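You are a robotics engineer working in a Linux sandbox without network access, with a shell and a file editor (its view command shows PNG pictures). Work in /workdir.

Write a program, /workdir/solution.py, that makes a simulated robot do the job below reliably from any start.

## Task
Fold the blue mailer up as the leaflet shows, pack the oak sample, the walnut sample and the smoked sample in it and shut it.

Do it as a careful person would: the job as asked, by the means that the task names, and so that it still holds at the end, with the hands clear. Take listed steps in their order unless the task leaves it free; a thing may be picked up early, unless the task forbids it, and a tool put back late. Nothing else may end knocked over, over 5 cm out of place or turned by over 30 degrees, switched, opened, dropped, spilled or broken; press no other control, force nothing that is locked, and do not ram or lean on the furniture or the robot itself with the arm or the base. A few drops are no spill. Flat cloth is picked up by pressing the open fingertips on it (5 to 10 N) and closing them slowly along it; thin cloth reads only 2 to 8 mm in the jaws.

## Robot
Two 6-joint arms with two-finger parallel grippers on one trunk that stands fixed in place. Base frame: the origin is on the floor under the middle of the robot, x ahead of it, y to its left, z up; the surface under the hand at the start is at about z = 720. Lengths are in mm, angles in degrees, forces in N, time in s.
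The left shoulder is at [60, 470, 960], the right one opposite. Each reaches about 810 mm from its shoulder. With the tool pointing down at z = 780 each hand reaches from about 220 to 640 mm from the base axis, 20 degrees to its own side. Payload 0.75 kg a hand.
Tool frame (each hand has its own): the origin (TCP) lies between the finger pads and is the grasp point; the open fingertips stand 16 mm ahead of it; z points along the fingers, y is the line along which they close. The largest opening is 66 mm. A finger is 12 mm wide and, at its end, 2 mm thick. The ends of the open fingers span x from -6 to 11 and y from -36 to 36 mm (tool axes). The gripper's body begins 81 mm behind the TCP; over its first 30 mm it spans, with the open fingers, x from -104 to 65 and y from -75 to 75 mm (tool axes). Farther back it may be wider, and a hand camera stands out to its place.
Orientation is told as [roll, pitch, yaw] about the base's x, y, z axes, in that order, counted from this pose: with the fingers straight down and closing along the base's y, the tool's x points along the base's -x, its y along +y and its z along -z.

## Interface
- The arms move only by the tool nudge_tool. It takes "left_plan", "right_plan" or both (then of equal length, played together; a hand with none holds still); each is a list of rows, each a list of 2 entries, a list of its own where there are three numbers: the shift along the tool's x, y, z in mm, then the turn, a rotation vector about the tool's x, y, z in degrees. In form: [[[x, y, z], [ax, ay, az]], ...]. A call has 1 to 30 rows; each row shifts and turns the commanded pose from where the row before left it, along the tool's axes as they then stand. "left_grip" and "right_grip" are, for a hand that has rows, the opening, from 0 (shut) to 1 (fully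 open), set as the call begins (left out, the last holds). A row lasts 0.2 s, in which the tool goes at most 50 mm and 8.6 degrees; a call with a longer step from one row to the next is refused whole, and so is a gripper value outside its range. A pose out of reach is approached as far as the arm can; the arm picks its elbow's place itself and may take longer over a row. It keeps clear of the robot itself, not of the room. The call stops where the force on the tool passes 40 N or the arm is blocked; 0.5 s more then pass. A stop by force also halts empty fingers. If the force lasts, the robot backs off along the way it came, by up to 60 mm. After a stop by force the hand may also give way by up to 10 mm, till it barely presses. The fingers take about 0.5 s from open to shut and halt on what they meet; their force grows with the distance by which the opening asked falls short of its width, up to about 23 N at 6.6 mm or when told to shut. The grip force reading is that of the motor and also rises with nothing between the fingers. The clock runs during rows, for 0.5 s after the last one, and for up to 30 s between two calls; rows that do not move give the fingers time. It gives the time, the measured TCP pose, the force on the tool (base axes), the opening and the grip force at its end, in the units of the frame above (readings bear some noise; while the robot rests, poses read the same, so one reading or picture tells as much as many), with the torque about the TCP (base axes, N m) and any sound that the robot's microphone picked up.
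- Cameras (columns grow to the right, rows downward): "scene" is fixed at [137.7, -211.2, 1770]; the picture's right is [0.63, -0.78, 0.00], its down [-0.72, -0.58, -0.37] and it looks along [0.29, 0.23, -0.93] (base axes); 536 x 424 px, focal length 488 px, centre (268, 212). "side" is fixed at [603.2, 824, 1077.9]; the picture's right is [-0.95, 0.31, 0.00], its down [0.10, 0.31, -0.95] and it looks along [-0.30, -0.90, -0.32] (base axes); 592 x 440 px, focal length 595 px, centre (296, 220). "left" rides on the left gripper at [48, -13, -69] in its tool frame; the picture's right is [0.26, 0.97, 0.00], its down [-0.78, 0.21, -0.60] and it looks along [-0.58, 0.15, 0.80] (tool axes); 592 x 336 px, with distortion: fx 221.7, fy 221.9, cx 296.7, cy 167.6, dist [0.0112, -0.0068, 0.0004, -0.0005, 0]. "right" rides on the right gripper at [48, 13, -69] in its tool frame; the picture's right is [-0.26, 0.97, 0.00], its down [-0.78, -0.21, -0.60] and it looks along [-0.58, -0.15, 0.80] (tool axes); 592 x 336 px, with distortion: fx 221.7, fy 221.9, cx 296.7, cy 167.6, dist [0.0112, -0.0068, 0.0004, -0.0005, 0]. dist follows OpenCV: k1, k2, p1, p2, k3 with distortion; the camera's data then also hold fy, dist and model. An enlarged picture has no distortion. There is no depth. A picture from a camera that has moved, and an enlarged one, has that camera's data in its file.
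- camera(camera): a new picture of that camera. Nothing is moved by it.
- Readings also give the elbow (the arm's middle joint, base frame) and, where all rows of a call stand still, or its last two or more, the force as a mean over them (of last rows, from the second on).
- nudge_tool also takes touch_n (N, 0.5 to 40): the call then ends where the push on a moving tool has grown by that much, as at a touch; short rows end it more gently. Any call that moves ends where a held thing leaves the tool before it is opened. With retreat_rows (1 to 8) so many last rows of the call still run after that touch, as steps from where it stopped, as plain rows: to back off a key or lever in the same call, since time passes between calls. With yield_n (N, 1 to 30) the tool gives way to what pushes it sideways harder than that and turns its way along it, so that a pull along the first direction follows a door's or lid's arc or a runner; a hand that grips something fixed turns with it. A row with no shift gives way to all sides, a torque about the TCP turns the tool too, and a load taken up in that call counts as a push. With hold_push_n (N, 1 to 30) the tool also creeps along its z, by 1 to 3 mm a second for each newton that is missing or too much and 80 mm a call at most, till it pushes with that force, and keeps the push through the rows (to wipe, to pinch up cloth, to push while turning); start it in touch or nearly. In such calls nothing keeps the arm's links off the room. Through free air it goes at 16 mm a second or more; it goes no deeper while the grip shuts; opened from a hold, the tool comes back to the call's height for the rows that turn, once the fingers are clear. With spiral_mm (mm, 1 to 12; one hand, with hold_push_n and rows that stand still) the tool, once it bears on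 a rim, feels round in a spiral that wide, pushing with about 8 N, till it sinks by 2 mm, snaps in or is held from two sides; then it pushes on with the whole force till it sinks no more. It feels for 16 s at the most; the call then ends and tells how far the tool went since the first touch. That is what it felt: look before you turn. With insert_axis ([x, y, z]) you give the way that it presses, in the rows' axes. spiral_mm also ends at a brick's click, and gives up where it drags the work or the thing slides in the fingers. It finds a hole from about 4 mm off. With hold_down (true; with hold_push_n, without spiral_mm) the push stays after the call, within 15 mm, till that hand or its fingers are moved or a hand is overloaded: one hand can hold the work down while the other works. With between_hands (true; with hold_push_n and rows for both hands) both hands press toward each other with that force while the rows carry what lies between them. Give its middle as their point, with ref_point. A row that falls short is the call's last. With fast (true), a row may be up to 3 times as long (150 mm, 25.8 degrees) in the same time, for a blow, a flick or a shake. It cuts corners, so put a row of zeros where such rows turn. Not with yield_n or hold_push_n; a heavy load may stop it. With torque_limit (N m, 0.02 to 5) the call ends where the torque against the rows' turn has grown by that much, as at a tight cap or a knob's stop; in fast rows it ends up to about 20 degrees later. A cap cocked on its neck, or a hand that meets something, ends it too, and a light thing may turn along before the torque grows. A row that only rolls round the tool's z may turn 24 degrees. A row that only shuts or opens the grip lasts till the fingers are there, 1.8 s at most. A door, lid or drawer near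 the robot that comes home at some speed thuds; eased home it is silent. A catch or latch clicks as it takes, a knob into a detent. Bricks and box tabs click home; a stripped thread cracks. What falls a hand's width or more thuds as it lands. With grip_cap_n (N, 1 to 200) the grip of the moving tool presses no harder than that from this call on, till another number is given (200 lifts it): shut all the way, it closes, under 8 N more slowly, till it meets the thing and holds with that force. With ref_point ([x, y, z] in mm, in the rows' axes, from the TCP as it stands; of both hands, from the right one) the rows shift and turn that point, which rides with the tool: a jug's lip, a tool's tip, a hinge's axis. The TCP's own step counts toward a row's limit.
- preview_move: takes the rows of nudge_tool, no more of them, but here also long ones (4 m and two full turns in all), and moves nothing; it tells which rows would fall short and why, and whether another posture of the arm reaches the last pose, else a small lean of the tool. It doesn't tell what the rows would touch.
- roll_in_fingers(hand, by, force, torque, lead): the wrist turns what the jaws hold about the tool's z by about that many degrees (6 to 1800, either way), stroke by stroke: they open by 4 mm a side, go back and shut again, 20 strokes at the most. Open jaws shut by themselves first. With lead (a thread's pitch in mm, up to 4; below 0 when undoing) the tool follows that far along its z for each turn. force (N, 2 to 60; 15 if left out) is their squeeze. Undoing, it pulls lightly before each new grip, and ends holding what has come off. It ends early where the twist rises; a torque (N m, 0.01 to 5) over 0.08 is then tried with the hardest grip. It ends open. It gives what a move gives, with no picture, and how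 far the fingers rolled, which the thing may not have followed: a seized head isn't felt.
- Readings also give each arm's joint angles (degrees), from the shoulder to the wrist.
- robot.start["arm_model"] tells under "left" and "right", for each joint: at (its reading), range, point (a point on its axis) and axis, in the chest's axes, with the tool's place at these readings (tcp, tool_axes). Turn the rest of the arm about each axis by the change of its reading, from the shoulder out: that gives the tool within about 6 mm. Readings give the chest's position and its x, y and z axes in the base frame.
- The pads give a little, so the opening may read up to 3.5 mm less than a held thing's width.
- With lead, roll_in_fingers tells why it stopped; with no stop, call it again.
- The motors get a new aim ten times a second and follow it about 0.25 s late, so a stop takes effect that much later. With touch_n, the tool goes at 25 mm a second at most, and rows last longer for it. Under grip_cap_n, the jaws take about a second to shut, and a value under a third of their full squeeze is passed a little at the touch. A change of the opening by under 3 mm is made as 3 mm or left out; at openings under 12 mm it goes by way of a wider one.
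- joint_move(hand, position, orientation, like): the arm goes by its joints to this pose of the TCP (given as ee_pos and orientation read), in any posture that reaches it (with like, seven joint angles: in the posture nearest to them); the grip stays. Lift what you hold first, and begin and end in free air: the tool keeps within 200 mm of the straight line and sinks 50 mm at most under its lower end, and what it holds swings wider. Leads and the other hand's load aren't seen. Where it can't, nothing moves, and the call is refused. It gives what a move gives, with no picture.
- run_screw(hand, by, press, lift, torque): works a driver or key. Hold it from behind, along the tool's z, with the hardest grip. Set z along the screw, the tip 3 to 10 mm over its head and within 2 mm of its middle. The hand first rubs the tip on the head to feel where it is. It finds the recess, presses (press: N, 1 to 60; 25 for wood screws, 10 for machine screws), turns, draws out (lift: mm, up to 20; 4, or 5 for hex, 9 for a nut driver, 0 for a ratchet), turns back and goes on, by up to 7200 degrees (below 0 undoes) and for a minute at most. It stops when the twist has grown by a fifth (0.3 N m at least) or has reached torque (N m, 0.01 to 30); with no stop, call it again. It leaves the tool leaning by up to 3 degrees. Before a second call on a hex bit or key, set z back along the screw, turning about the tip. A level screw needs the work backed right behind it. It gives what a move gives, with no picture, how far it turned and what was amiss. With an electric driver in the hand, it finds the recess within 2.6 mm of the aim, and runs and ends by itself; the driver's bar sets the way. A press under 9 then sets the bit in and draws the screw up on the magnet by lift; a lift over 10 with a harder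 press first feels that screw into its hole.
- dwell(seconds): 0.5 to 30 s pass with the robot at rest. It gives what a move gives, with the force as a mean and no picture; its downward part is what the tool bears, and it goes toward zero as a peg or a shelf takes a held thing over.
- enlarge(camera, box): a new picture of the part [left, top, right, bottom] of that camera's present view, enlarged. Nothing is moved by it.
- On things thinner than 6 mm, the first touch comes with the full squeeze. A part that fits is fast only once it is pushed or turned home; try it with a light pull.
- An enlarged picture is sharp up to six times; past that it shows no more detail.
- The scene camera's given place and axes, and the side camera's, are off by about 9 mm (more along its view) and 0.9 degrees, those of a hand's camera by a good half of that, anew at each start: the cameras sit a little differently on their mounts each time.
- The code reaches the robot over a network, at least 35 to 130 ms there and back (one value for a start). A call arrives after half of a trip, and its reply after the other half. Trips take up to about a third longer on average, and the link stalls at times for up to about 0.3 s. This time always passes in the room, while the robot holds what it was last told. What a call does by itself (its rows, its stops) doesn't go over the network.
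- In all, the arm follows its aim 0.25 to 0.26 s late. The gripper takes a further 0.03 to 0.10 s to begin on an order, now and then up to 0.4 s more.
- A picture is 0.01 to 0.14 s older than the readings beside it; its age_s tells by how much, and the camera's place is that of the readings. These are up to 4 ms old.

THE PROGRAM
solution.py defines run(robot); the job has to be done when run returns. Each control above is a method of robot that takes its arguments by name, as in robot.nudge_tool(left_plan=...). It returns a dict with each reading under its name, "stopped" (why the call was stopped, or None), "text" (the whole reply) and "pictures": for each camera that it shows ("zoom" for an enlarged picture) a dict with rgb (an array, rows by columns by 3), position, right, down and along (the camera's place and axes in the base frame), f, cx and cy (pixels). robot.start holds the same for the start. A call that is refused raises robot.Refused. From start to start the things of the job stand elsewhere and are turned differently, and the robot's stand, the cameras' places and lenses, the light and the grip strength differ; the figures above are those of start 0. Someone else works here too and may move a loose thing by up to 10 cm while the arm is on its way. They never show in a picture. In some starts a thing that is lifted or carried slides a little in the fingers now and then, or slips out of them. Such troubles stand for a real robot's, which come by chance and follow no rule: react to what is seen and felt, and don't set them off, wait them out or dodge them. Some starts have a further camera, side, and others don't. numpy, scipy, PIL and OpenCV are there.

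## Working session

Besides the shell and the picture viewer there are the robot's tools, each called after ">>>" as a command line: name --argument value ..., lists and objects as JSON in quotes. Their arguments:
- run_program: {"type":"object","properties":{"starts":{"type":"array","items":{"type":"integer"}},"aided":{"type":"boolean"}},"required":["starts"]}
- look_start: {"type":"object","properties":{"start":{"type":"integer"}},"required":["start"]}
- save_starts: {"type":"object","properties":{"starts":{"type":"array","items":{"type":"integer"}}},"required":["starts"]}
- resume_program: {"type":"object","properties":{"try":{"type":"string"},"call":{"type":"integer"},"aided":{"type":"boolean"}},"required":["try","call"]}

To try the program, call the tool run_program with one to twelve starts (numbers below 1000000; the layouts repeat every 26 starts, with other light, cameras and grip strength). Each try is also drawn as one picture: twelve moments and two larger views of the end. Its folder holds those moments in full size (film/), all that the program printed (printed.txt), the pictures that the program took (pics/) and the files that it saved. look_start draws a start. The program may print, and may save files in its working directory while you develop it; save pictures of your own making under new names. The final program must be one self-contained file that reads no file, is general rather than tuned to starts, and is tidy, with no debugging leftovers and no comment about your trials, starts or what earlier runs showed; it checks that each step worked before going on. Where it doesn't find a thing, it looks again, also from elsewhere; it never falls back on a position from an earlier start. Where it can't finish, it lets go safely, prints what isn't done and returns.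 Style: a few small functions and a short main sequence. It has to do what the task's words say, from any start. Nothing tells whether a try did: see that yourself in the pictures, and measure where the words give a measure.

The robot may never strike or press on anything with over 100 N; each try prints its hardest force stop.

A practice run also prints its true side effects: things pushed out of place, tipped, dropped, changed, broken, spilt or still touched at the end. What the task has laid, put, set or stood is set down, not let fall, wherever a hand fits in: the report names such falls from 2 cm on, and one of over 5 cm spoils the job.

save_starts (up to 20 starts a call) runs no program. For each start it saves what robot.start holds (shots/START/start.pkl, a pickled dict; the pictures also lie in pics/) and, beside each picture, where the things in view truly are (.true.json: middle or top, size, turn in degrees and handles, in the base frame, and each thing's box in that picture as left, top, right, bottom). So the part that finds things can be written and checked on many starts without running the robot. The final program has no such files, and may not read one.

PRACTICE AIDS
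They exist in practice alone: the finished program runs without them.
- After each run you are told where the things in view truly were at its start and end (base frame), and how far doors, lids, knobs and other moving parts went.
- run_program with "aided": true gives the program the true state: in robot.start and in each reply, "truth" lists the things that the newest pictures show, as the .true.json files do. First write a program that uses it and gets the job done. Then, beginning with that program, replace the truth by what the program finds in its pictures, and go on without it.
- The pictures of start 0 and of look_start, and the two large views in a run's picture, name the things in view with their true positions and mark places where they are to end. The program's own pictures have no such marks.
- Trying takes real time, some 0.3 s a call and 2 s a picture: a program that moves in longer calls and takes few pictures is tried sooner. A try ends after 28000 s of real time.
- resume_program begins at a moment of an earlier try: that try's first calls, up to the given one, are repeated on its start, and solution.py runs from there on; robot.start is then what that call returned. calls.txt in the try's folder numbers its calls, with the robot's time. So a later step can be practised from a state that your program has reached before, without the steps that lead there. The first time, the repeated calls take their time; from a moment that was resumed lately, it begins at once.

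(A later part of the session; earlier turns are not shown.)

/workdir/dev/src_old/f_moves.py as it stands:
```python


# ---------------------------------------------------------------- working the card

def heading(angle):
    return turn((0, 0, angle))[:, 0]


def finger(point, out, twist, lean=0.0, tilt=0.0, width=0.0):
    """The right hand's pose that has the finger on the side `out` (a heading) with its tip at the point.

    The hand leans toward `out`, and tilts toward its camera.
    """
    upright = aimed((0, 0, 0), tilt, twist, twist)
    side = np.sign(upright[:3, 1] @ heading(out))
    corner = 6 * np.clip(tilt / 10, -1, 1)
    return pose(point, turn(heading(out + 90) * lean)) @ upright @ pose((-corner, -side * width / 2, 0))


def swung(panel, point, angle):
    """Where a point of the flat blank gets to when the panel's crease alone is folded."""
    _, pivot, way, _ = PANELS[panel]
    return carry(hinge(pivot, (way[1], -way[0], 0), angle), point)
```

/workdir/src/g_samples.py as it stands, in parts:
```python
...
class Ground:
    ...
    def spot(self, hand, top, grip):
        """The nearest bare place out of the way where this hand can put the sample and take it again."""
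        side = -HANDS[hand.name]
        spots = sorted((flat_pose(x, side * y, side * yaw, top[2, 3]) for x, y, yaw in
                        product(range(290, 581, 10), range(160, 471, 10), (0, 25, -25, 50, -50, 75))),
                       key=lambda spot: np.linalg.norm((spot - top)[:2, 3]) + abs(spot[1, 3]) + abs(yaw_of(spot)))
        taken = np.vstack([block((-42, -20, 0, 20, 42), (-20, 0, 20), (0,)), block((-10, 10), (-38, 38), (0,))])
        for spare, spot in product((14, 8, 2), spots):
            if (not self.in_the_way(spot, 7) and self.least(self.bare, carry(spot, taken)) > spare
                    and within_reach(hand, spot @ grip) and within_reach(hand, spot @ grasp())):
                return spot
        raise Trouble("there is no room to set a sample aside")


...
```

View /workdir/start0/pics/000_scene.png

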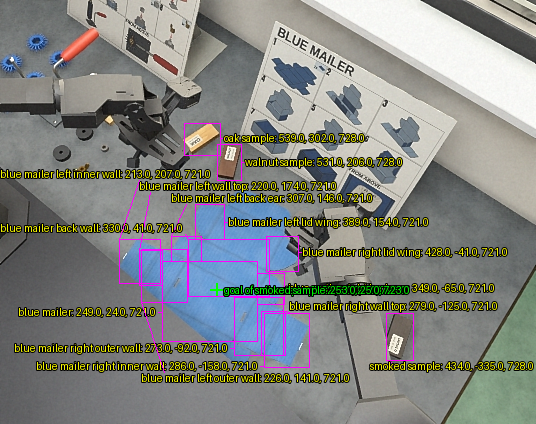

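```bash
cd /workdir && cat src/a_geometry.py src/b_arms.py src/c_card.py
```

```text
"""Fold the blue mailer as its leaflet shows, pack the three wood samples and shut it.

Lengths are in mm, angles in degrees, poses are 4 x 4 matrices. The mailer's frame lies on
the table under the middle of its floor: u to the right, v toward the lid, w up.
"""
from contextlib import suppress
from copy import copy
from functools import partial
from itertools import chain, product

import cv2
import numpy as np
from scipy import ndimage
from scipy.optimize import least_squares, linear_sum_assignment
from scipy.spatial import cKDTree
from scipy.spatial.transform import Rotation

TABLE = 720.0
CARD = 3.0
HANDS = {"left": -1, "right": 1}


class Trouble(Exception):
    """A step that did not work."""


class Slip(Trouble):
    """The robot stopped because what lay between its fingers gave way."""


# ---------------------------------------------------------------- geometry

def unit(vector):
    vector = np.asarray(vector, float)
    return vector / np.linalg.norm(vector)


def turn(vector):
    """The rotation matrix of a rotation vector in degrees."""
    return cv2.Rodrigues(np.radians(np.asarray(vector, float)))[0]


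def turn_vector(matrix):
    return np.degrees(Rotation.from_matrix(matrix[:3, :3]).as_rotvec())


def pose(position=(0, 0, 0), rotation=np.eye(3)):
    matrix = np.eye(4)
    matrix[:3, :3], matrix[:3, 3] = rotation, position
    return matrix


def flat_pose(x, y, yaw, z=TABLE):
    return pose((x, y, z), turn((0, 0, yaw)))


def yaw_of(matrix):
    return np.degrees(np.arctan2(matrix[1, 0], matrix[0, 0]))


def hinge(point, axis, angle):
    rotation = turn(np.asarray(axis) * angle)
    return pose(point - rotation @ point, rotation)


def inverse(matrix):
    return np.linalg.inv(matrix)


def carry(matrix, points):
    return np.asarray(points, float) @ matrix[:3, :3].T + matrix[:3, 3]


def between(a, b, share):
    swing = turn_vector(a[:3, :3].T @ b[:3, :3])
    return pose(a[:3, 3] + (b[:3, 3] - a[:3, 3]) * share, a[:3, :3] @ turn(swing * share))


def gap(a, b):
    """Distance and angle between two poses."""
    return np.linalg.norm(a[:3, 3] - b[:3, 3]), np.linalg.norm(turn_vector(a[:3, :3].T @ b[:3, :3]))


def wrap(angle, period=360):
    return (angle + period / 2) % period - period / 2


def heading(angle):
    return turn((0, 0, angle))[:, 0]


def shift(matrix, x=0.0, y=0.0, z=0.0):
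    return pose((x, y, z)) @ matrix


def block(xs, ys, zs):
    return np.array([(x, y, z) for x in xs for y in ys for z in zs], float)


def inside(outline, points):
    """Which points of a plane lie within an outline."""
    a, b = outline[:, None], np.roll(outline, -1, axis=0)[:, None]
    spans = (a[..., 1] > points[:, 1]) != (b[..., 1] > points[:, 1])
    crossing = a[..., 0] + (points[:, 1] - a[..., 1]) * (b - a)[..., 0] / ((b - a)[..., 1] + 1e-9)
    return (spans & (crossing > points[:, 0])).sum(axis=0) % 2 == 1


# ---------------------------------------------------------------- the arms

TIP = pose((2.5, 0, 16))                                # middle of the fingertips' edge, from the TCP
JOINTS = [0, 1, 3, 4, 5, 6]                             # the readings that are real joints
FRICTION = np.array([0.25, 0.68, 0.42, 0.2, 0.25, 0.2])  # how far each joint trails its command
SOFTNESS = np.array([0.85, 0.29, 0.4, 2.5, 0.95, 3.5])   # how far each joint gives, degrees per N m
PACE = np.array([3.6, 3.6, 4.5, 7, 7, 7])                # degrees a row, for one joint alone
OPENING = 66.0


class Arm:
    """One arm's model. Poses are those of the fingertips as they truly stand."""

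    def __init__(self, name, start):
        model, chest = start["arm_model"][name], np.array(start["chest position"])
        self.name = name
        self.rest = np.array(model["at"])[JOINTS]
        self.limits = np.array(model["range"])[JOINTS]
        self.points = np.array(model["point"])[JOINTS] + chest
        self.axes = [unit(axis) for axis in np.array(model["axis"])[JOINTS]]
        tool_axes = Rotation.from_matrix(np.array(model["tool_axes"]).T).as_matrix()
        self.tool = pose(model["tcp"] + chest, tool_axes)
        self.offset = np.zeros(6)                       # true minus read joint angles
        self.lag = np.array([FRICTION, -FRICTION])      # read minus commanded, going down and going up
        self.read(start)
        self.mount = inverse(self.chain(self.joints)[0]) @ camera_pose(start["pictures"][name])
        self.adopt()

    def chain(self, joints):
        """The TCP's pose and the joints' points and axes."""
        motion, points, axes = np.eye(4), [], []
        for point, axis, angle in zip(self.points, self.axes, joints - self.rest):
            points.append(carry(motion, point))
            axes.append(motion[:3, :3] @ axis)
            motion = motion @ hinge(point, axis, angle)
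        return motion @ self.tool, np.array(points), np.array(axes)

    def solve(self, target, joints):
        """The joint angles near the given ones that put the TCP at the target, or None."""
        joints = np.array(joints, float)
        for _ in range(40):
            now, points, axes = self.chain(joints)
            error = np.r_[target[:3, 3] - now[:3, 3], turn_vector(target[:3, :3] @ now[:3, :3].T)]
            if np.abs(error).max() < 0.01:
                return joints
            jacobian = np.vstack([np.radians(np.cross(axes, now[:3, 3] - points).T), axes.T])
            step = np.linalg.solve(jacobian.T @ jacobian + 1e-4 * np.eye(6), jacobian.T @ error)
            joints += step * min(1, 15 / np.abs(step).max())
        return None

    def joints_for(self, tip, near):
        """The joint angles near the given ones for the fingertips, or None. The last roll may fall a little short."""
        joints = self.solve(tip @ inverse(TIP), near + self.offset)
        if joints is None:
            return None
        allowed = np.clip(joints - self.offset, self.limits[:, 0] + 2, self.limits[:, 1] - 2)
        short = np.abs(joints - self.offset - allowed)
        return allowed if short[:5].max() < 0.01 and short[5] < 12 and allowed[2] > 18 else None

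    def posture(self, tip):
        """The joint angles that put the fingertips there with the wrist bent its usual way, or None."""
        for roll in (-90, 0, 90):
            joints = self.solve(tip @ inverse(TIP), self.rest * (1, 1, 1, 0, 1, 0) + (0, 0, 0, 0, 0, roll))
            if joints is not None:
                if joints[4] < 0:
                    joints = joints * (1, 1, 1, 1, -1, 1) + (0, 0, 0, 180, 0, 180)
                joints = self.joints_for(tip, wrap(joints) - self.offset)
            if joints is not None:
                return joints
        return None

    def reaches(self, tip):
        joints = self.posture(tip)
        return joints is not None and joints[4] > 13

    def read(self, reply):
        angles = reply[self.name + "_orientation"]
        rotation = Rotation.from_euler("xyz", angles, degrees=True).as_matrix() @ np.diag([-1, 1, -1])
        coarse = np.array(reply[self.name + "_joint angles"])[JOINTS]
        fine = self.solve(pose(reply[self.name + "_ee_pos"], rotation), coarse)
        self.joints = coarse if fine is None or np.abs(fine - coarse).max() > 0.3 else fine
        self.width = reply[self.name + "_width"]
        self.force = np.array(reply[self.name + "_contact_force"])

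    def adopt(self):
        """Take the place where the arm stands as its goal and its command."""
        self.goal, self.command = self.joints.copy(), self.joints.copy()
        self.drive, self.trim, self.push = np.zeros(6), np.zeros(6), np.zeros(3)

    def tip(self, joints=None):
        return self.chain((self.joints if joints is None else joints) + self.offset)[0] @ TIP

    def aim(self):
        return self.tip(self.goal)

    def levers(self, joints):
        tool, points, axes = self.chain(joints)
        return np.cross(axes, (tool @ TIP)[:3, 3] - points)

    def step_to(self, joints, push):
        """The step that brings the joints there, leading each by what friction and the wanted push hold back."""
        self.drive = np.clip(self.drive + (joints - self.goal) / 0.06, -1, 1)
        self.trim *= np.exp(-np.abs(joints - self.goal))
        share = (self.drive + 1) / 2
        command = joints + self.trim - (self.lag[0] * (1 - share) + self.lag[1] * share)
        command += SOFTNESS * (self.levers(joints) @ push) / 1000
        step = inverse(self.chain(self.command)[0]) @ self.chain(command)[0]
        self.goal, self.command, self.push = joints, command, push
        return step

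    def learn(self, gain=0.15):
        """Learn the joints' friction from what they, at rest in free air, miss of their goal."""
        for joint in np.flatnonzero(np.abs(self.drive) == 1):
            self.lag[int(self.drive[joint] > 0), joint] -= gain * np.clip(self.goal - self.joints, -1, 1)[joint]

    def resync(self):
        """If the arm, at rest in free air, stands far off its goal, its command is not what it was taken for."""
        if np.abs(self.goal - self.joints).max() > 1.5:
            self.command = self.command + self.joints - self.goal
            self.goal = self.joints.copy()

    def correct(self):
        """Drive on the joints that are to blame for the fingertips' error."""
        levers = np.radians(np.linalg.norm(self.levers(self.joints), axis=1))
        miss = np.clip(self.goal - self.joints, -1, 1)
        for joint in np.flatnonzero(np.abs(miss) * levers > 0.5):
            if miss[joint] * self.drive[joint] > 0.99 * abs(miss[joint]):
                self.trim[joint] += 0.7 * miss[joint]
            else:
                self.drive[joint], self.trim[joint] = np.sign(miss[joint]), 0


class Rig:
    """The robot: moves its fingertips along paths and takes pictures."""

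    def __init__(self, robot):
        self.robot = robot
        self.arms = {name: Arm(name, robot.start) for name in HANDS}
        self.heard = ""

    def send(self, steps, grips, **options):
        """Play the hands' steps together, as rows that are short enough."""
        rows = {name: [] for name in steps}
        for together in zip(*steps.values()):
            parts = int(np.max([np.divide(gap(np.eye(4), step), (49, 8.4)) for step in together])) + 1
            for name, step in zip(steps, together):
                marks = [between(np.eye(4), step, part / parts) for part in range(parts + 1)]
                rows[name] += [[row[:3, 3].tolist(), turn_vector(row).tolist()]
                               for row in inverse(marks[:-1]) @ marks[1:]]
        for first in range(0, max(map(len, rows.values())), 30):
            arguments = {name + "_plan": own[first:first + 30] for name, own in rows.items()}
            arguments.update({name + "_grip": width / OPENING for name, width in grips.items()})
            self.take(self.robot.nudge_tool(**arguments, **options))

    def take(self, reply):
        self.heard += reply["text"]
        for arm in self.arms.values():
            arm.read(reply)
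        if reply["stopped"]:
            for arm in self.arms.values():
                arm.adopt()
            raise (Slip if "left the tool" in reply["stopped"] else Trouble)(reply["stopped"])

    def move(self, paths, speed=20.0, grips=None, pushes=None, **options):
        """Take each hand through its poses, all hands in step; speed is in mm a row.

        pushes gives, for a hand, the force (N, base axes) that it is to put on the work at each pose.
        """
        paths = {name: np.reshape(path, (-1, 4, 4)) for name, path in paths.items()}
        pushes = {name: np.reshape((pushes or {}).get(name, arm.push), (-1, 3)) for name, arm in self.arms.items()}
        tracks = {name: [(self.arms[name].goal, self.arms[name].push)] for name in paths}
        last = {name: arm.aim() for name, arm in self.arms.items()}
        for index in range(max(len(path) for path in paths.values())):
            goals = {name: path[min(index, len(path) - 1)] for name, path in paths.items()}
            gaps = np.array([gap(last[name], goals[name]) for name in paths])
            count = int(np.ceil(max(gaps[:, 0].max() / speed, gaps[:, 1].max() / min(5, speed / 2), 0.5)))
            for name, track in tracks.items():
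                forces = np.linspace(track[-1][1], pushes[name][min(index, len(pushes[name]) - 1)], count + 1)
                for step in range(1, count + 1):
                    joints = self.arms[name].joints_for(between(last[name], goals[name], step / count), track[-1][0])
                    if joints is None:
                        raise Trouble(f"the {name} hand cannot reach {goals[name][:3, 3].round()}")
                    track.append((joints, forces[step]))
            last |= goals
        try:
            self.send({name: [self.arms[name].step_to(*step) for step in track[1:]]
                       for name, track in tracks.items()}, grips or {}, **options)
        except Slip:
            self.move(last, speed, grips, {name: push[-1] for name, push in pushes.items()})

    def travel(self, tips, grips=None):
        """Take hands through free air by their joints."""
        goals = {name: self.arms[name].posture(tip) for name, tip in tips.items()}
        if any(goal is None for goal in goals.values()):
            raise Trouble("a hand cannot reach its place")
        count = int(max(np.abs((goal - self.arms[name].goal) / PACE).sum() for name, goal in goals.items())) + 2
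        self.send({name: [self.arms[name].step_to(joints, np.zeros(3))
                          for joints in np.linspace(self.arms[name].goal, goal, count)[1:]]
                   for name, goal in goals.items()}, grips or {})

    def press(self, name, force):
        """From now on the hand pushes with this force (N, base axes) on what it touches."""
        arm = self.arms[name]
        self.move({name: [arm.aim()] * 2}, pushes={name: [(arm.push + force) / 2, force]})

    def insist(self, name, way, most):
        """Push harder along a way, with `most` N at the most, till the fingertips are at their goal."""
        arm = self.arms[name]
        give = np.radians(SOFTNESS) @ (arm.levers(arm.goal) @ way) ** 2 / 1000
        for _ in range(5):
            short, spare = (arm.aim() - arm.tip())[:3, 3] @ way, most - arm.push @ way
            if short < 0.8 or spare < 0.1:
                break
            self.press(name, arm.push + way * min(short / give, spare))

    def grip(self, name, width, rows, **options):
        self.move({name: [self.arms[name].aim()] * rows}, grips={name: width}, **options)

    def settle(self, *names, within=1.2):
        """Bring hands that are in free air exactly to their goals."""
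        for name in names:
            self.arms[name].learn()
        for _ in range(5):
            off = [self.arms[name] for name in names if gap(self.arms[name].tip(), self.arms[name].aim())[0] > within]
            if not off:
                return
            for arm in off:
                arm.correct()
            self.send({arm.name: [arm.step_to(arm.goal, arm.push)] for arm in off}, {})

    def picture(self, camera, box=None):
        if box is None:
            reply = self.robot.camera(camera=camera)
        else:
            reply = self.robot.enlarge(camera=camera, box=[float(edge) for edge in box])
        return next(iter(reply["pictures"].values()))


def camera_pose(picture):
    axes = np.column_stack([picture["right"], picture["down"], picture["along"]])
    return pose(picture["position"], Rotation.from_matrix(axes).as_matrix())


# ---------------------------------------------------------------- the mailer's shape

def across(half):
    """A whole outline from its right half."""
    return half + [(-u, v) for u, v in half[::-1]]


def lengthwise(half):
    """A whole outline from its far half."""
    return [(u, -v) for u, v in half] + half[::-1]


def cut_panels():
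    """name: (parent, a point of the crease, the way the panel lies from it, outline), all in the flat blank."""
    ear = [(85, 54.5), (128.7, 54.5), (132.3, 58), (132.3, 94.5), (107, 108.5), (85, 110.3)]
    wing = [(77, 115), (86.5, 116.5), (104, 126), (117, 139.6), (129.3, 157), (129.3, 188), (77, 206)]
    panels = {
        "floor": (None, (0, 0), (0, 1), across([(88.2, -51.5), (88.2, 51.5)])),
        "front": ("floor", (0, -51.5), (0, -1), across([(4, -103), (10.7, -112.8), (85, -112.8), (85, -51.5)])),
        "back": ("floor", (0, 51.5), (0, 1), across([(85, 51.5), (85, 112.4)])),
        "lid": ("back", (0, 112.4), (0, 1), across([(77, 112.4), (77, 212)])),
        "tuck": ("lid", (0, 212), (0, 1), across([(72.5, 212), (72.5, 249), (70, 259), (62.5, 266.5), (52.5, 269)])),
    }
    for hand, side in HANDS.items():
        for name, parent, crease, outline in (
                ("front ear", "front", 85, [(u, -v) for u, v in ear[::-1]]),
                ("back ear", "back", 85, ear),
                ("wing", "lid", 77, wing),
                ("outer", "floor", 88.2, lengthwise([(88.2, 52), (149.3, 53)])),
                ("top", hand + " outer", 149.3, lengthwise([(149.3, 49.3), (156.1, 49)])),
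                ("inner", hand + " top", 156.1, lengthwise([(156.1, 49), (215, 46)]))):
            panels[f"{hand} {name}"] = (parent, (side * crease, 0), (side, 0),
                                        [(side * u, v) for u, v in outline][::side])
    return {name: (parent, np.array([*point, CARD / 2]), np.array([*way, 0.0]), np.array(outline, float))
            for name, (parent, point, way, outline) in panels.items()}


PANELS = cut_panels()


def rim_samples(name, spacing=4.0):
    """Points round a panel's outline, their outward normals, and which of them lie on a cut edge."""
    outline, points, normals = PANELS[name][3], [], []
    for a, b in zip(outline, np.roll(outline, -1, axis=0)):
        count, way = int(np.linalg.norm(b - a) // spacing), unit(b - a)
        points += [(*(a + (b - a) * (step + 0.5) / count), 0) for step in range(count)]
        normals += [(way[1], -way[0], 0)] * count
    beyond = (np.array(points) + np.array(normals))[:, :2]
    joined = np.any([inside(outline, beyond) for *_, outline in PANELS.values()], axis=0)
    return np.array(points), np.array(normals), ~joined


RIMS = {name: rim_samples(name) for name in PANELS}


def hanging_on(name, apart=()):
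    """A panel and all that swing with it, but for those that hang on the panels named apart."""
    children = [child for child, (parent, *_) in PANELS.items() if parent == name and child not in apart]
    return [name] + [panel for child in children for panel in hanging_on(child, apart)]


class Mailer:
    """Where the mailer stands and how far each crease is folded."""

    def __init__(self, place, folds=None):
        self.place = place
        self.folds = dict.fromkeys(list(PANELS)[1:], 0.0) | (folds or {})

    def bent(self, folds):
        return Mailer(self.place, self.folds | folds)

    def frames(self):
        """For each panel, the matrix that takes points of the flat blank to the base frame."""
        frames = {"floor": self.place}
        for name, angle in self.folds.items():
            parent, point, way, _ = PANELS[name]
            frames[name] = frames[parent] @ hinge(point, (way[1], -way[0], 0), angle)
        return frames

    def covers(self, eye, points):
        """How far from the eye each ray through a point first meets card, as a share of the way to the point."""
        nearest = np.full(len(points), np.inf)
        for name, frame in self.frames().items():
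            start, ends = carry(inverse(frame), eye), carry(inverse(frame), points)
            share = ((CARD if start[2] > CARD / 2 else 0) - start[2]) / (ends[:, 2] - start[2] + 1e-9)
            hits = inside(PANELS[name][3], (start + share[:, None] * (ends - start))[:, :2])
            nearest = np.where(hits & (share > 0), np.minimum(nearest, share), nearest)
        return nearest

    def corners(self):
        """Each panel's outline in the base frame."""
        return [carry(frame, np.insert(PANELS[name][3], 2, CARD, axis=1)) for name, frame in self.frames().items()]
```

```bash
cd /workdir && cat src/e_eyes.py src/f_moves.py src/i_main.py
```

```text
# ---------------------------------------------------------------- knowing where things are

class Eyes:
    """Calibrates the arms and cameras on the mailer, and keeps track of it."""

    def __init__(self, rig):
        self.rig = rig
        picture = rig.robot.start["pictures"]["scene"]
        self.scene = View(picture, camera_pose(picture))
        self.mailer = Mailer(flat_pose(350, 0, -90))
        self.sightings = []
        self.locked = set()                             # creases that can no longer move

    def view(self, camera, box=None):
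        picture = self.rig.picture(camera, box)
        arms = self.rig.arms
        hulls = [BEAM] + [hull for arm in arms.values() if arm.name != camera for hull in arm_hulls(arm)]
        if camera == "scene":
            return View(picture, self.scene.camera, hulls, margin=int(picture["f"] / 90))
        arm = arms[camera]
        return View(picture, arm.tip() @ inverse(TIP) @ arm.mount, hulls + arm_hulls(arm)[:2])

    def overview(self, mailers, margin):
        """The scene camera's view, enlarged round the given mailers and a margin."""
        corners = np.vstack([corners for mailer in mailers for corners in mailer.corners()])
        pixels = self.scene.pixels(corners[:, None] + block(*[(-margin, margin)] * 2, (0,))).reshape(-1, 2)
        box = np.clip([pixels.min(axis=0), pixels.max(axis=0)], 0, self.scene.blue.shape[::-1])
        return self.view("scene", box.ravel().round())

    def find_blank(self):
        """Search the whole table for the flat blank. Gives the view that shows it, or None."""
        view = self.view("scene")
        rough = search_mailer(view, Mailer(flat_pose(350, 0, -90)), 360, 180)
        self.mailer = refine([view], rough, list(PANELS), 12, locked=PANELS)
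        return view if locate_camera(copy(view), self.mailer, self.mailer.place[:3, 3], (6, 1.2)) > 0.6 else None

    def find_fingertips(self, name):
        """Measure where the open fingertips stand before the hand's camera."""
        arm = self.rig.arms[name]
        view = self.view(name, (166, 36, 426, 186))
        pixels = finger_corners(view, arm)
        corners = carry(TIP, [(6, side * arm.width / 2, 0) for side in (-1, 1)])
        centre = corners.mean(axis=0)

        def misses(change):
            seen = view.pixels(corners, shifted(arm.mount, change, centre))
            return np.r_[(seen - pixels).ravel(), change[:3] / 20, change[3:]]

        fit = least_squares(misses, np.zeros(6))
        if np.linalg.norm(fit.x[:3]) > 28 or np.abs(fit.fun).max() > 3:
            return False
        arm.mount = shifted(arm.mount, fit.x, centre)
        self.calibrate()
        return True

    def sight(self, name):
        """Note where a hand truly stands over the flat blank, for the calibration."""
        arm, view, slack = self.rig.arms[name], self.view(name), (5, 2)
        if not any(sighting[0] == name for sighting in self.sightings):
            view.camera = self.mailer.place @ inverse(search_mailer(view, self.mailer, 80, 12).place) @ view.camera
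            slack = (12, 4)
        if locate_camera(view, self.mailer, arm.tip()[:3, 3], slack) < 0.7:
            return False
        self.sightings.append((name, arm.joints.copy(), inverse(self.mailer.place) @ view.camera))
        self.calibrate()
        return True

    def calibrate(self):
        """Fit the joints' offsets and the blank's place to all sightings. Tells how far off the fingertips remain."""
        arms, place = self.rig.arms, self.mailer.place
        start = np.array([*place[:2, 3], yaw_of(place)])

        def misses(x):
            offsets = dict(zip(arms, x[3:].reshape(2, 6)))
            result = [(x[:3] - start) / (8, 8, 2), x[3:] / np.tile((1.5, 0.5, 0.5, 3, 3, 3), 2)]
            for name, joints, seen in self.sightings:
                model = arms[name].chain(joints + offsets[name])[0] @ TIP
                actual = flat_pose(*x[:3]) @ seen @ inverse(arms[name].mount) @ TIP
                result += [(actual[:3, 3] - model[:3, 3]) / 0.7, turn_vector(actual[:3, :3] @ model[:3, :3].T) / 0.5]
            return np.concatenate(result)

        fit = least_squares(misses, np.r_[start, np.ravel([arm.offset for arm in arms.values()])], loss="soft_l1")
        self.mailer.place = flat_pose(*fit.x[:3])
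        for arm, offset in zip(arms.values(), fit.x[3:].reshape(2, 6)):
            arm.offset = offset
        return 0.7 * np.linalg.norm(fit.fun[15:].reshape(-1, 6)[:, :3], axis=1)

    def follow(self, views, guesses, loose, distance):
        """Take the mailer to be as the views show it, if they show it and its first loose crease well."""
        views, mailer = fit_mailer(views, guesses, loose, self.locked, distance)
        matched, shown = tally(views, mailer)
        if matched < max(50, 0.6 * shown):
            return False
        for rank, name in enumerate(loose):
            matched, shown = tally(views, mailer, hanging_on(name, loose))
            if matched < (0.4 * shown - 3 if rank else max(6, 0.4 * shown)):
                return False
        self.mailer = mailer
        return True

    def lock(self, folds):
        self.mailer = self.mailer.bent(folds)
        self.locked |= set(folds)


# ---------------------------------------------------------------- a hand at work

NEAR = flat_pose(312, -10, -90)                         # where the blank's far edge is in reach
FAR = flat_pose(396, -5, -90)                           # where its near edge is clear of the robot's stand
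BENCH = flat_pose(375, -5, -90)                         # where the mailer stands for the rest of the work
STILL = (0, 0, 0)


def aimed(position, lean=0.0, toward=0.0, twist=0.0):
    """A fingertip pose in the mailer's frame, for the right hand.

    Upright and untwisted, the fingers close along v with the camera on the right. The hand then leans by
    `lean` in the direction `toward` (0: right, 90: toward the lid).
    """
    return pose(position, turn(heading(toward + 90) * lean) @ turn((0, 0, twist)) @ np.diag([1.0, -1, -1]))


def finger(point, out, twist, lean=0.0, tilt=0.0, width=0.0):
    """The right hand's pose that has the finger on the side `out` (a heading) with its tip at the point.

    The hand leans toward `out`, and tilts toward its camera.
    """
    upright = aimed((0, 0, 0), tilt, twist, twist)
    side = np.sign(upright[:3, 1] @ heading(out))
    corner = 6 * np.clip(tilt / 10, -1, 1)
    return pose(point, turn(heading(out + 90) * lean)) @ upright @ pose((-corner, -side * width / 2, 0))


def swung(panel, point, angle):
    """Where a point of the flat blank gets to when the panel's crease alone is folded."""
    _, pivot, way, _ = PANELS[panel]
    return carry(hinge(pivot, (way[1], -way[0], 0), angle), point)


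def cos(angle):
    return np.cos(np.radians(angle))


def sin(angle):
    return np.sin(np.radians(angle))


HOME = aimed((260, -20, 160), 15)
VIEWPOINTS = [HOME, aimed((190, -80, 190), 12, -45, -45), aimed((210, 70, 200), 15, 20, 30)]


class Hand:
    """One hand. Poses and forces are given in the mailer's frame as for the right hand, and mirrored for the left."""

    def __init__(self, name, eyes):
        self.name, self.eyes, self.rig, self.arm = name, eyes, eyes.rig, eyes.rig.arms[name]
        self.other = None

    @property
    def folds(self):
        return self.eyes.mailer.folds

    def frame(self, panel, folds=None):
        """What takes a panel's points from the flat blank to the mailer's frame, with some creases folded anew."""
        return Mailer(np.eye(4), self.folds | (folds or {})).frames()[panel]

    def mirrored(self, matrix):
        side = HANDS[self.name]
        return np.diag([side, 1, 1, 1]) @ matrix @ np.diag([1, side, 1, 1])

    def placed(self, matrix, place=None):
        return (self.eyes.mailer.place if place is None else place) @ self.mirrored(matrix)

    def force(self, push):
        return (np.array(push, float) * (HANDS[self.name], 1, 1)) @ self.eyes.mailer.place[:3, :3].T

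    def at(self):
        return self.mirrored(inverse(self.eyes.mailer.place) @ self.arm.tip())

    def go(self, path, speed=20, push=None, width=None):
        """Go through poses along straight lines."""
        self.rig.move({self.name: self.placed(np.array(path))}, speed, None if width is None else {self.name: width},
                      None if push is None else {self.name: self.force(push)})

    def sweep(self, pose_at, start, end, speed=10, push_at=lambda angle: STILL, step=10):
        """Follow a crease from one angle to another."""
        angles = np.linspace(start, end, int(abs(end - start) / step) + 2)[1:]
        self.go([pose_at(angle) for angle in angles], speed, [push_at(angle) for angle in angles])

    def fly(self, matrix, width=None, place=None):
        self.rig.travel({self.name: self.placed(matrix, place)}, None if width is None else {self.name: width})

    def press(self, push):
        self.rig.press(self.name, self.force(push))

    def insist(self, way, most):
        self.rig.insist(self.name, self.force(unit(way)), most)

    def grip(self, width, rows=4, **options):
        self.rig.grip(self.name, width, rows, **options)

    def settle(self, within=1.2):
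        self.rig.settle(self.name, within=within)

    def wait(self, seconds=5):
        """Keep still: card takes a fold better the longer it is held."""
        self.rig.take(self.rig.robot.dwell(seconds=seconds))

    def back_off(self, distance, height):
        """Stop pushing, draw back along the fingers and then go up."""
        self.press(STILL)
        drawn = self.arm.aim() @ pose((0, 0, -distance))
        self.rig.move({self.name: [drawn, shift(drawn, z=max(TABLE + height - drawn[2, 3], 0))]}, 12)

    def home(self):
        self.fly(HOME, OPENING, BENCH)
        self.arm.resync()

    def withdraw(self):
        """Let go and get clear, wherever the hand is."""
        self.press(STILL)
        self.grip(min(self.arm.width + 12, OPENING), grip_cap_n=200)
        self.back_off(70, 90)
        here = self.at()
        if here[0, 3] < 200:
            self.go(shift(here, x=200 - here[0, 3]))
        self.home()

    def stand_at(self, viewpoint):
        if gap(self.arm.aim(), self.placed(viewpoint, BENCH))[0] > 1 or self.arm.width < OPENING - 3:
            self.fly(viewpoint, OPENING, BENCH)

    def look(self, expected=None, spread=20):
        """Find the mailer again; expected gives the angles that some creases should now have."""
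        eyes, expected = self.eyes, expected or {}
        guesses = [eyes.mailer.bent(expected), eyes.mailer] if expected else [eyes.mailer]
        loose = {name: (min(angle, self.folds[name]) - spread, max(angle, self.folds[name]) + spread)
                 for name, angle in expected.items()}
        for count, distance in ((len(guesses), 40), (2, 160), (3, 160), (3, 360)):
            views = []
            for viewpoint in VIEWPOINTS[:count]:
                self.stand_at(viewpoint)
                views.append(eyes.view(self.name))
            self.stand_at(HOME)
            if eyes.follow([eyes.overview(guesses, distance)] + views, guesses, loose, distance):
                return
        raise Trouble("the mailer cannot be made out")

    def attempt(self, action, *arguments):
        """Do something; if the robot stops over it, get clear. Tells whether it ran through."""
        held = self.other.arm.aim(), self.other.arm.push
        try:
            action(self, *arguments)
            return True
        except Trouble as trouble:
            print(f"{action.__name__.replace('_', ' ')}: {trouble}")
            self.rig.move({self.other.name: held[0]}, 5, pushes={self.other.name: held[1]})
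            self.withdraw()
            return False

    def fold(self, action, expected, least, tries=4):
        """Repeat an action, which is told how often it has failed, till the first expected crease rests folded."""
        crease = next(iter(expected))
        for failures in range(tries):
            if self.folds[crease] < least:
                self.attempt(action, failures)
                self.look(expected)
        if self.folds[crease] < least:
            raise Trouble(f"the {crease} rests at {self.folds[crease]:.0f} degrees")


def both_fly(hands, matrix):
    hands[0].rig.travel({hand.name: hand.placed(matrix, BENCH) for hand in hands},
                        {hand.name: OPENING for hand in hands})


# ---------------------------------------------------------------- calibrating

SIGHTS = [aimed((40, 10, 55), twist=-45), aimed((100, 30, 70)), aimed((110, 30, 70), 30), aimed((150, 20, 70), 45),
          aimed((110, 30, 80), 30, 0, -60), aimed((80, 30, 90), 20, 60, -80), aimed((60, 0, 70), twist=-90),
          aimed((70, 20, 80), 10, 0, 50)]
ASIDE = aimed((330, -20, 220), 10)


def find_blank(hands):
    """The scene camera's view of the blank, with the arms out of its way."""
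    for aside in (ASIDE, aimed((420, -80, 300), 10), aimed((300, 90, 120), 20)):
        both_fly(hands, aside)
        view = hands[0].eyes.find_blank()
        if view:
            return view
    raise Trouble("the blank is not in sight")


def find_fingertips(hand):
    """Show the fingertips to their camera, before the blue of the blank."""
    for lean, u, v, twist in product((10, 30), (40, 0, 100, 160), (10, 50, 90, -20), (-90, 0)):
        over = aimed((u, v, 50), lean, 0, twist)
        tip = hand.placed(over)
        eye, around = (tip @ inverse(TIP) @ hand.arm.mount)[:3, 3], carry(tip, block((-6, 16), (-46, 46), (0,)))
        backed = np.isfinite(hand.eyes.mailer.covers(eye, around)).all()
        if backed and tip[0, 3] > 285 and hand.arm.reaches(tip):
            hand.fly(over)
            if hand.eyes.find_fingertips(hand.name):
                return True
    return False


def sight_blank(hand):
    """Look at the blank from many postures. Tells whether enough of them showed it."""
    x, y = hand.eyes.mailer.place[:2, 3]
    place, seen = flat_pose(np.clip(x + 10, 325, 345), np.clip(y, -45, 45), -90), 0
    for height in (130, 180):
        hand.fly(aimed((60, 10, height), twist=-45), OPENING, place)
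        if hand.eyes.sight(hand.name):
            if find_fingertips(hand):
                for sight in SIGHTS:
                    hand.fly(sight, place=place)
                    hand.settle(3)
                    seen += hand.eyes.sight(hand.name)
            break
    hand.fly(ASIDE, place=BENCH)
    return seen >= 5


def calibrate(left, right):
    """Find out where the fingertips and the cameras truly are, with the flat blank as the gauge."""
    eyes = left.eyes
    for _ in range(4):
        find_blank((left, right))
        first, eyes.sightings = eyes.mailer.place, []
        if sight_blank(left) and sight_blank(right) and np.median(eyes.calibrate()) < 2:
            place = eyes.mailer.place
            view = find_blank((left, right))
            distance, angle = gap(first, eyes.mailer.place)
            if distance < 2.5 and angle < 0.8:
                view.camera = place @ inverse(eyes.mailer.place) @ view.camera
                eyes.mailer, eyes.scene = Mailer(place), view
                view = eyes.overview([eyes.mailer], 30)
                if locate_camera(view, eyes.mailer, place[:3, 3], (10, 1.2)) > 0.6:
                    eyes.scene.camera = view.camera
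                    return
    raise Trouble("the arms cannot be calibrated on the blank")


# ---------------------------------------------------------------- the job

STEPS = [
    ("finding the blank", calibrate),
    ("making room", clear_the_bench),
    ("raising the back wall", raise_back),
    ("raising the front wall", raise_front),
    ("creasing them", crease_walls),
    ("folding the ears in", fold_ears),
    ("making the side walls", fold_sides),
    *((f"packing the {wood} sample", partial(pack, wood=wood)) for wood in WOODS),
    ("bending the tuck flap and the wings", bend_flaps),
    ("shutting the lid", shut_lid),
]


def run(robot):
    eyes = Eyes(Rig(robot))
    left, right = Hand("left", eyes), Hand("right", eyes)
    left.other, right.other = right, left
    for number, (_, step) in enumerate(STEPS):
        try:
            step(left, right)
        except (Trouble, robot.Refused) as trouble:
            for hand in (right, left):
                with suppress(Trouble, robot.Refused):
                    hand.withdraw()
            print(f"Stopped, because {trouble}. Not done:", "; ".join(name for name, _ in STEPS[number:]))
            return
    print("The mailer is folded, packed and shut.")
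```

```bash
cd /workdir && sed -i 's/range(290, 581, 10)/range(290, 561, 10)/' src/g_samples.py && time python3 dev/t7.py '06[3-9]_start*' '071_start*' '05*_start*' 2>&1 | tail -70
```

```text
68/63 L11: o -40->(470,280,0) b15 0.2s w 38 s 20
68/65 L13: s -40->(550,-270,0) b35 0.3s o 77 w 65
68/66 L14: o 16 s -40->(560,-260,0) b18 0.3s w 30
68/67 L15: o -40->(390,300,0) b16 0.2s s 18 w 2->(390,300,0) b16 0.3s
68/69 L17: w -5->(560,270,0) b35 0.2s s -8->(550,-330,0) b20 0.2s o -38->(460,280,0) b18 0.3s
68/70 L18: o 36 w -40->(560,280,0) b34 0.2s s -35->(550,-210,0) b18 0.2s
68/71 L19: o 55 w -40->(540,200,0) b16 0.2s s 22
68/72 L20: w -40->(560,260,0) b23 0.2s o -35->(560,260,0) b23 0.2s s 40
68/73 L21: o -12->(460,340,0) b15 0.3s w 7->(460,340,0) b15 0.3s s -35->(390,-320,-25) b16 0.3s
68/74 L22: o 28 w 103 s 15->(430,-290,0) b18 0.2s
68/75 L23: o -40->(530,250,0) b40 0.3s s 0->(450,-290,0) b15 0.3s w -40->(560,240,0) b35 0.2s
68/76 L24: o 46 s -40->(540,-230,0) b15 0.3s w 10->(560,390,-50) b20 0.4s
69/35 L9: o -28->(560,210,0) b20 0.2s s 35 w 122
69/57 L5: o -40->(540,200,0) b46 0.2s w -40->(550,-390,25) b15 0.4s s 48
69/69 L17: w -8->(560,270,0) b35 0.3s s -8->(550,-330,0) b22 0.3s o -38->(460,280,0) b18 0.2s
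71/127 L23: o -40->(530,250,0) b40 0.3s s -2->(460,-290,0) b22 0.3s w -40->(560,240,0) b35 0.3s
71/128 L24: o 45 w 4->(320,380,50) b15 0.6s s -40->(540,-220,0) b18 0.3s
50/29 L3: o 140 s -40->(550,-210,0) b15 0.3s w 36
50/31 L5: o -40->(540,200,0) b50 0.2s s 47 w -40->(560,-400,25) b20 0.3s
50/38 L12: o 25 w -11->(560,330,0) b32 0.2s s 26
53/26 L0: o 64 w 8->(430,280,0) b18 0.3s s 53
53/27 L1: o 24 w 9->(430,280,0) b23 0.2s s 157
53/28 L2: s -35->(540,-250,0) b35 0.3s w 20 o 43
53/30 L4: o -38->(450,320,0) b16 0.2s w -1->(550,320,0) b20 0.3s s 30
53/32 L6: o 65 w 75 s -40->(540,-210,0) b70 0.2s
53/33 L7: s 26 o 52 w -40->(530,270,0) b18 0.2s
53/35 L9: o -28->(560,210,0) b20 0.1s s 35 w 122
53/36 L10: o 115 w 32 s -12->(450,-290,0) b14 0.2s
53/40 L14: o 18 w 28 s -40->(550,-260,0) b15 0.3s
53/55 L3: o 138 w 35 s -40->(550,-210,0) b17 0.3s
53/68 L16: o 3->(520,290,0) b20 0.3s w -40->(490,280,0) b18 0.2s s 35
57/37 L11: o -40->(480,290,0) b16 0.3s w 38 s 19
57/39 L13: w 62 o 82 s -40->(550,-270,0) b38 0.2s
57/41 L15: s 15 w 2->(390,300,0) b15 0.3s o -40->(390,300,0) b15 0.2s
57/43 L17: w -5->(560,270,0) b32 0.2s s -8->(560,-330,0) b15 0.3s o -40->(460,280,0) b17 0.2s
57/44 L18: o 37 w -35->(550,280,0) b25 0.2s s -33->(550,-210,0) b21 0.2s
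57/45 L19: o 60 w -40->(540,200,0) b24 0.2s s 22
57/47 L21: o -12->(460,320,25) b16 0.3s s -30->(380,-310,-25) b25 0.5s w 11->(460,320,25) b16 0.4s
57/48 L22: w 103 s 8->(430,-290,0) b14 0.2s o 28
57/49 L23: o -40->(470,280,0) b14 0.2s w -40->(560,240,0) b34 0.2s s -2->(460,-290,0) b21 0.2s
57/50 L24: o 49 w 14->(560,380,75) b20 0.2s s -40->(540,-220,0) b15 0.1s
57/51 L25: s -40->(550,-210,0) b18 0.2s w 42 o 138
59/46 L20: s 43 o -32->(560,260,0) b23 0.3s w -40->(560,260,0) b23 0.2s
59/52 L0: o 63 w 5->(430,280,0) b18 0.2s s 53
59/53 L1: o 27 s 156 w 13->(440,280,0) b15 0.3s
59/54 L2: o 47 w 17 s -38->(540,-250,0) b35 0.2s
59/56 L4: o -40->(450,320,0) b17 0.2s w -2->(550,320,0) b18 0.3s s 29
59/57 L5: o -40->(540,200,0) b45 0.2s w -40->(550,-390,25) b15 0.4s s 48
59/58 L6: o 65 w 75 s -40->(540,-210,0) b75 0.2s
59/59 L7: o 50 w -40->(560,250,0) b15 0.1s s 25
59/60 L8: o -35->(530,280,0) b19 0.1s w 22 s -38->(540,-220,0) b16 0.1s
59/61 L9: o -30->(550,210,0) b14 0.1s s 38 w 120
59/62 L10: o 115 w 27 s -12->(450,-290,0) b17 0.2s
59/64 L12: o 22 s 26 w -13->(560,330,0) b32 0.1s
real	0m49.274s
user	1m33.474s
sys	0m2.008s
```

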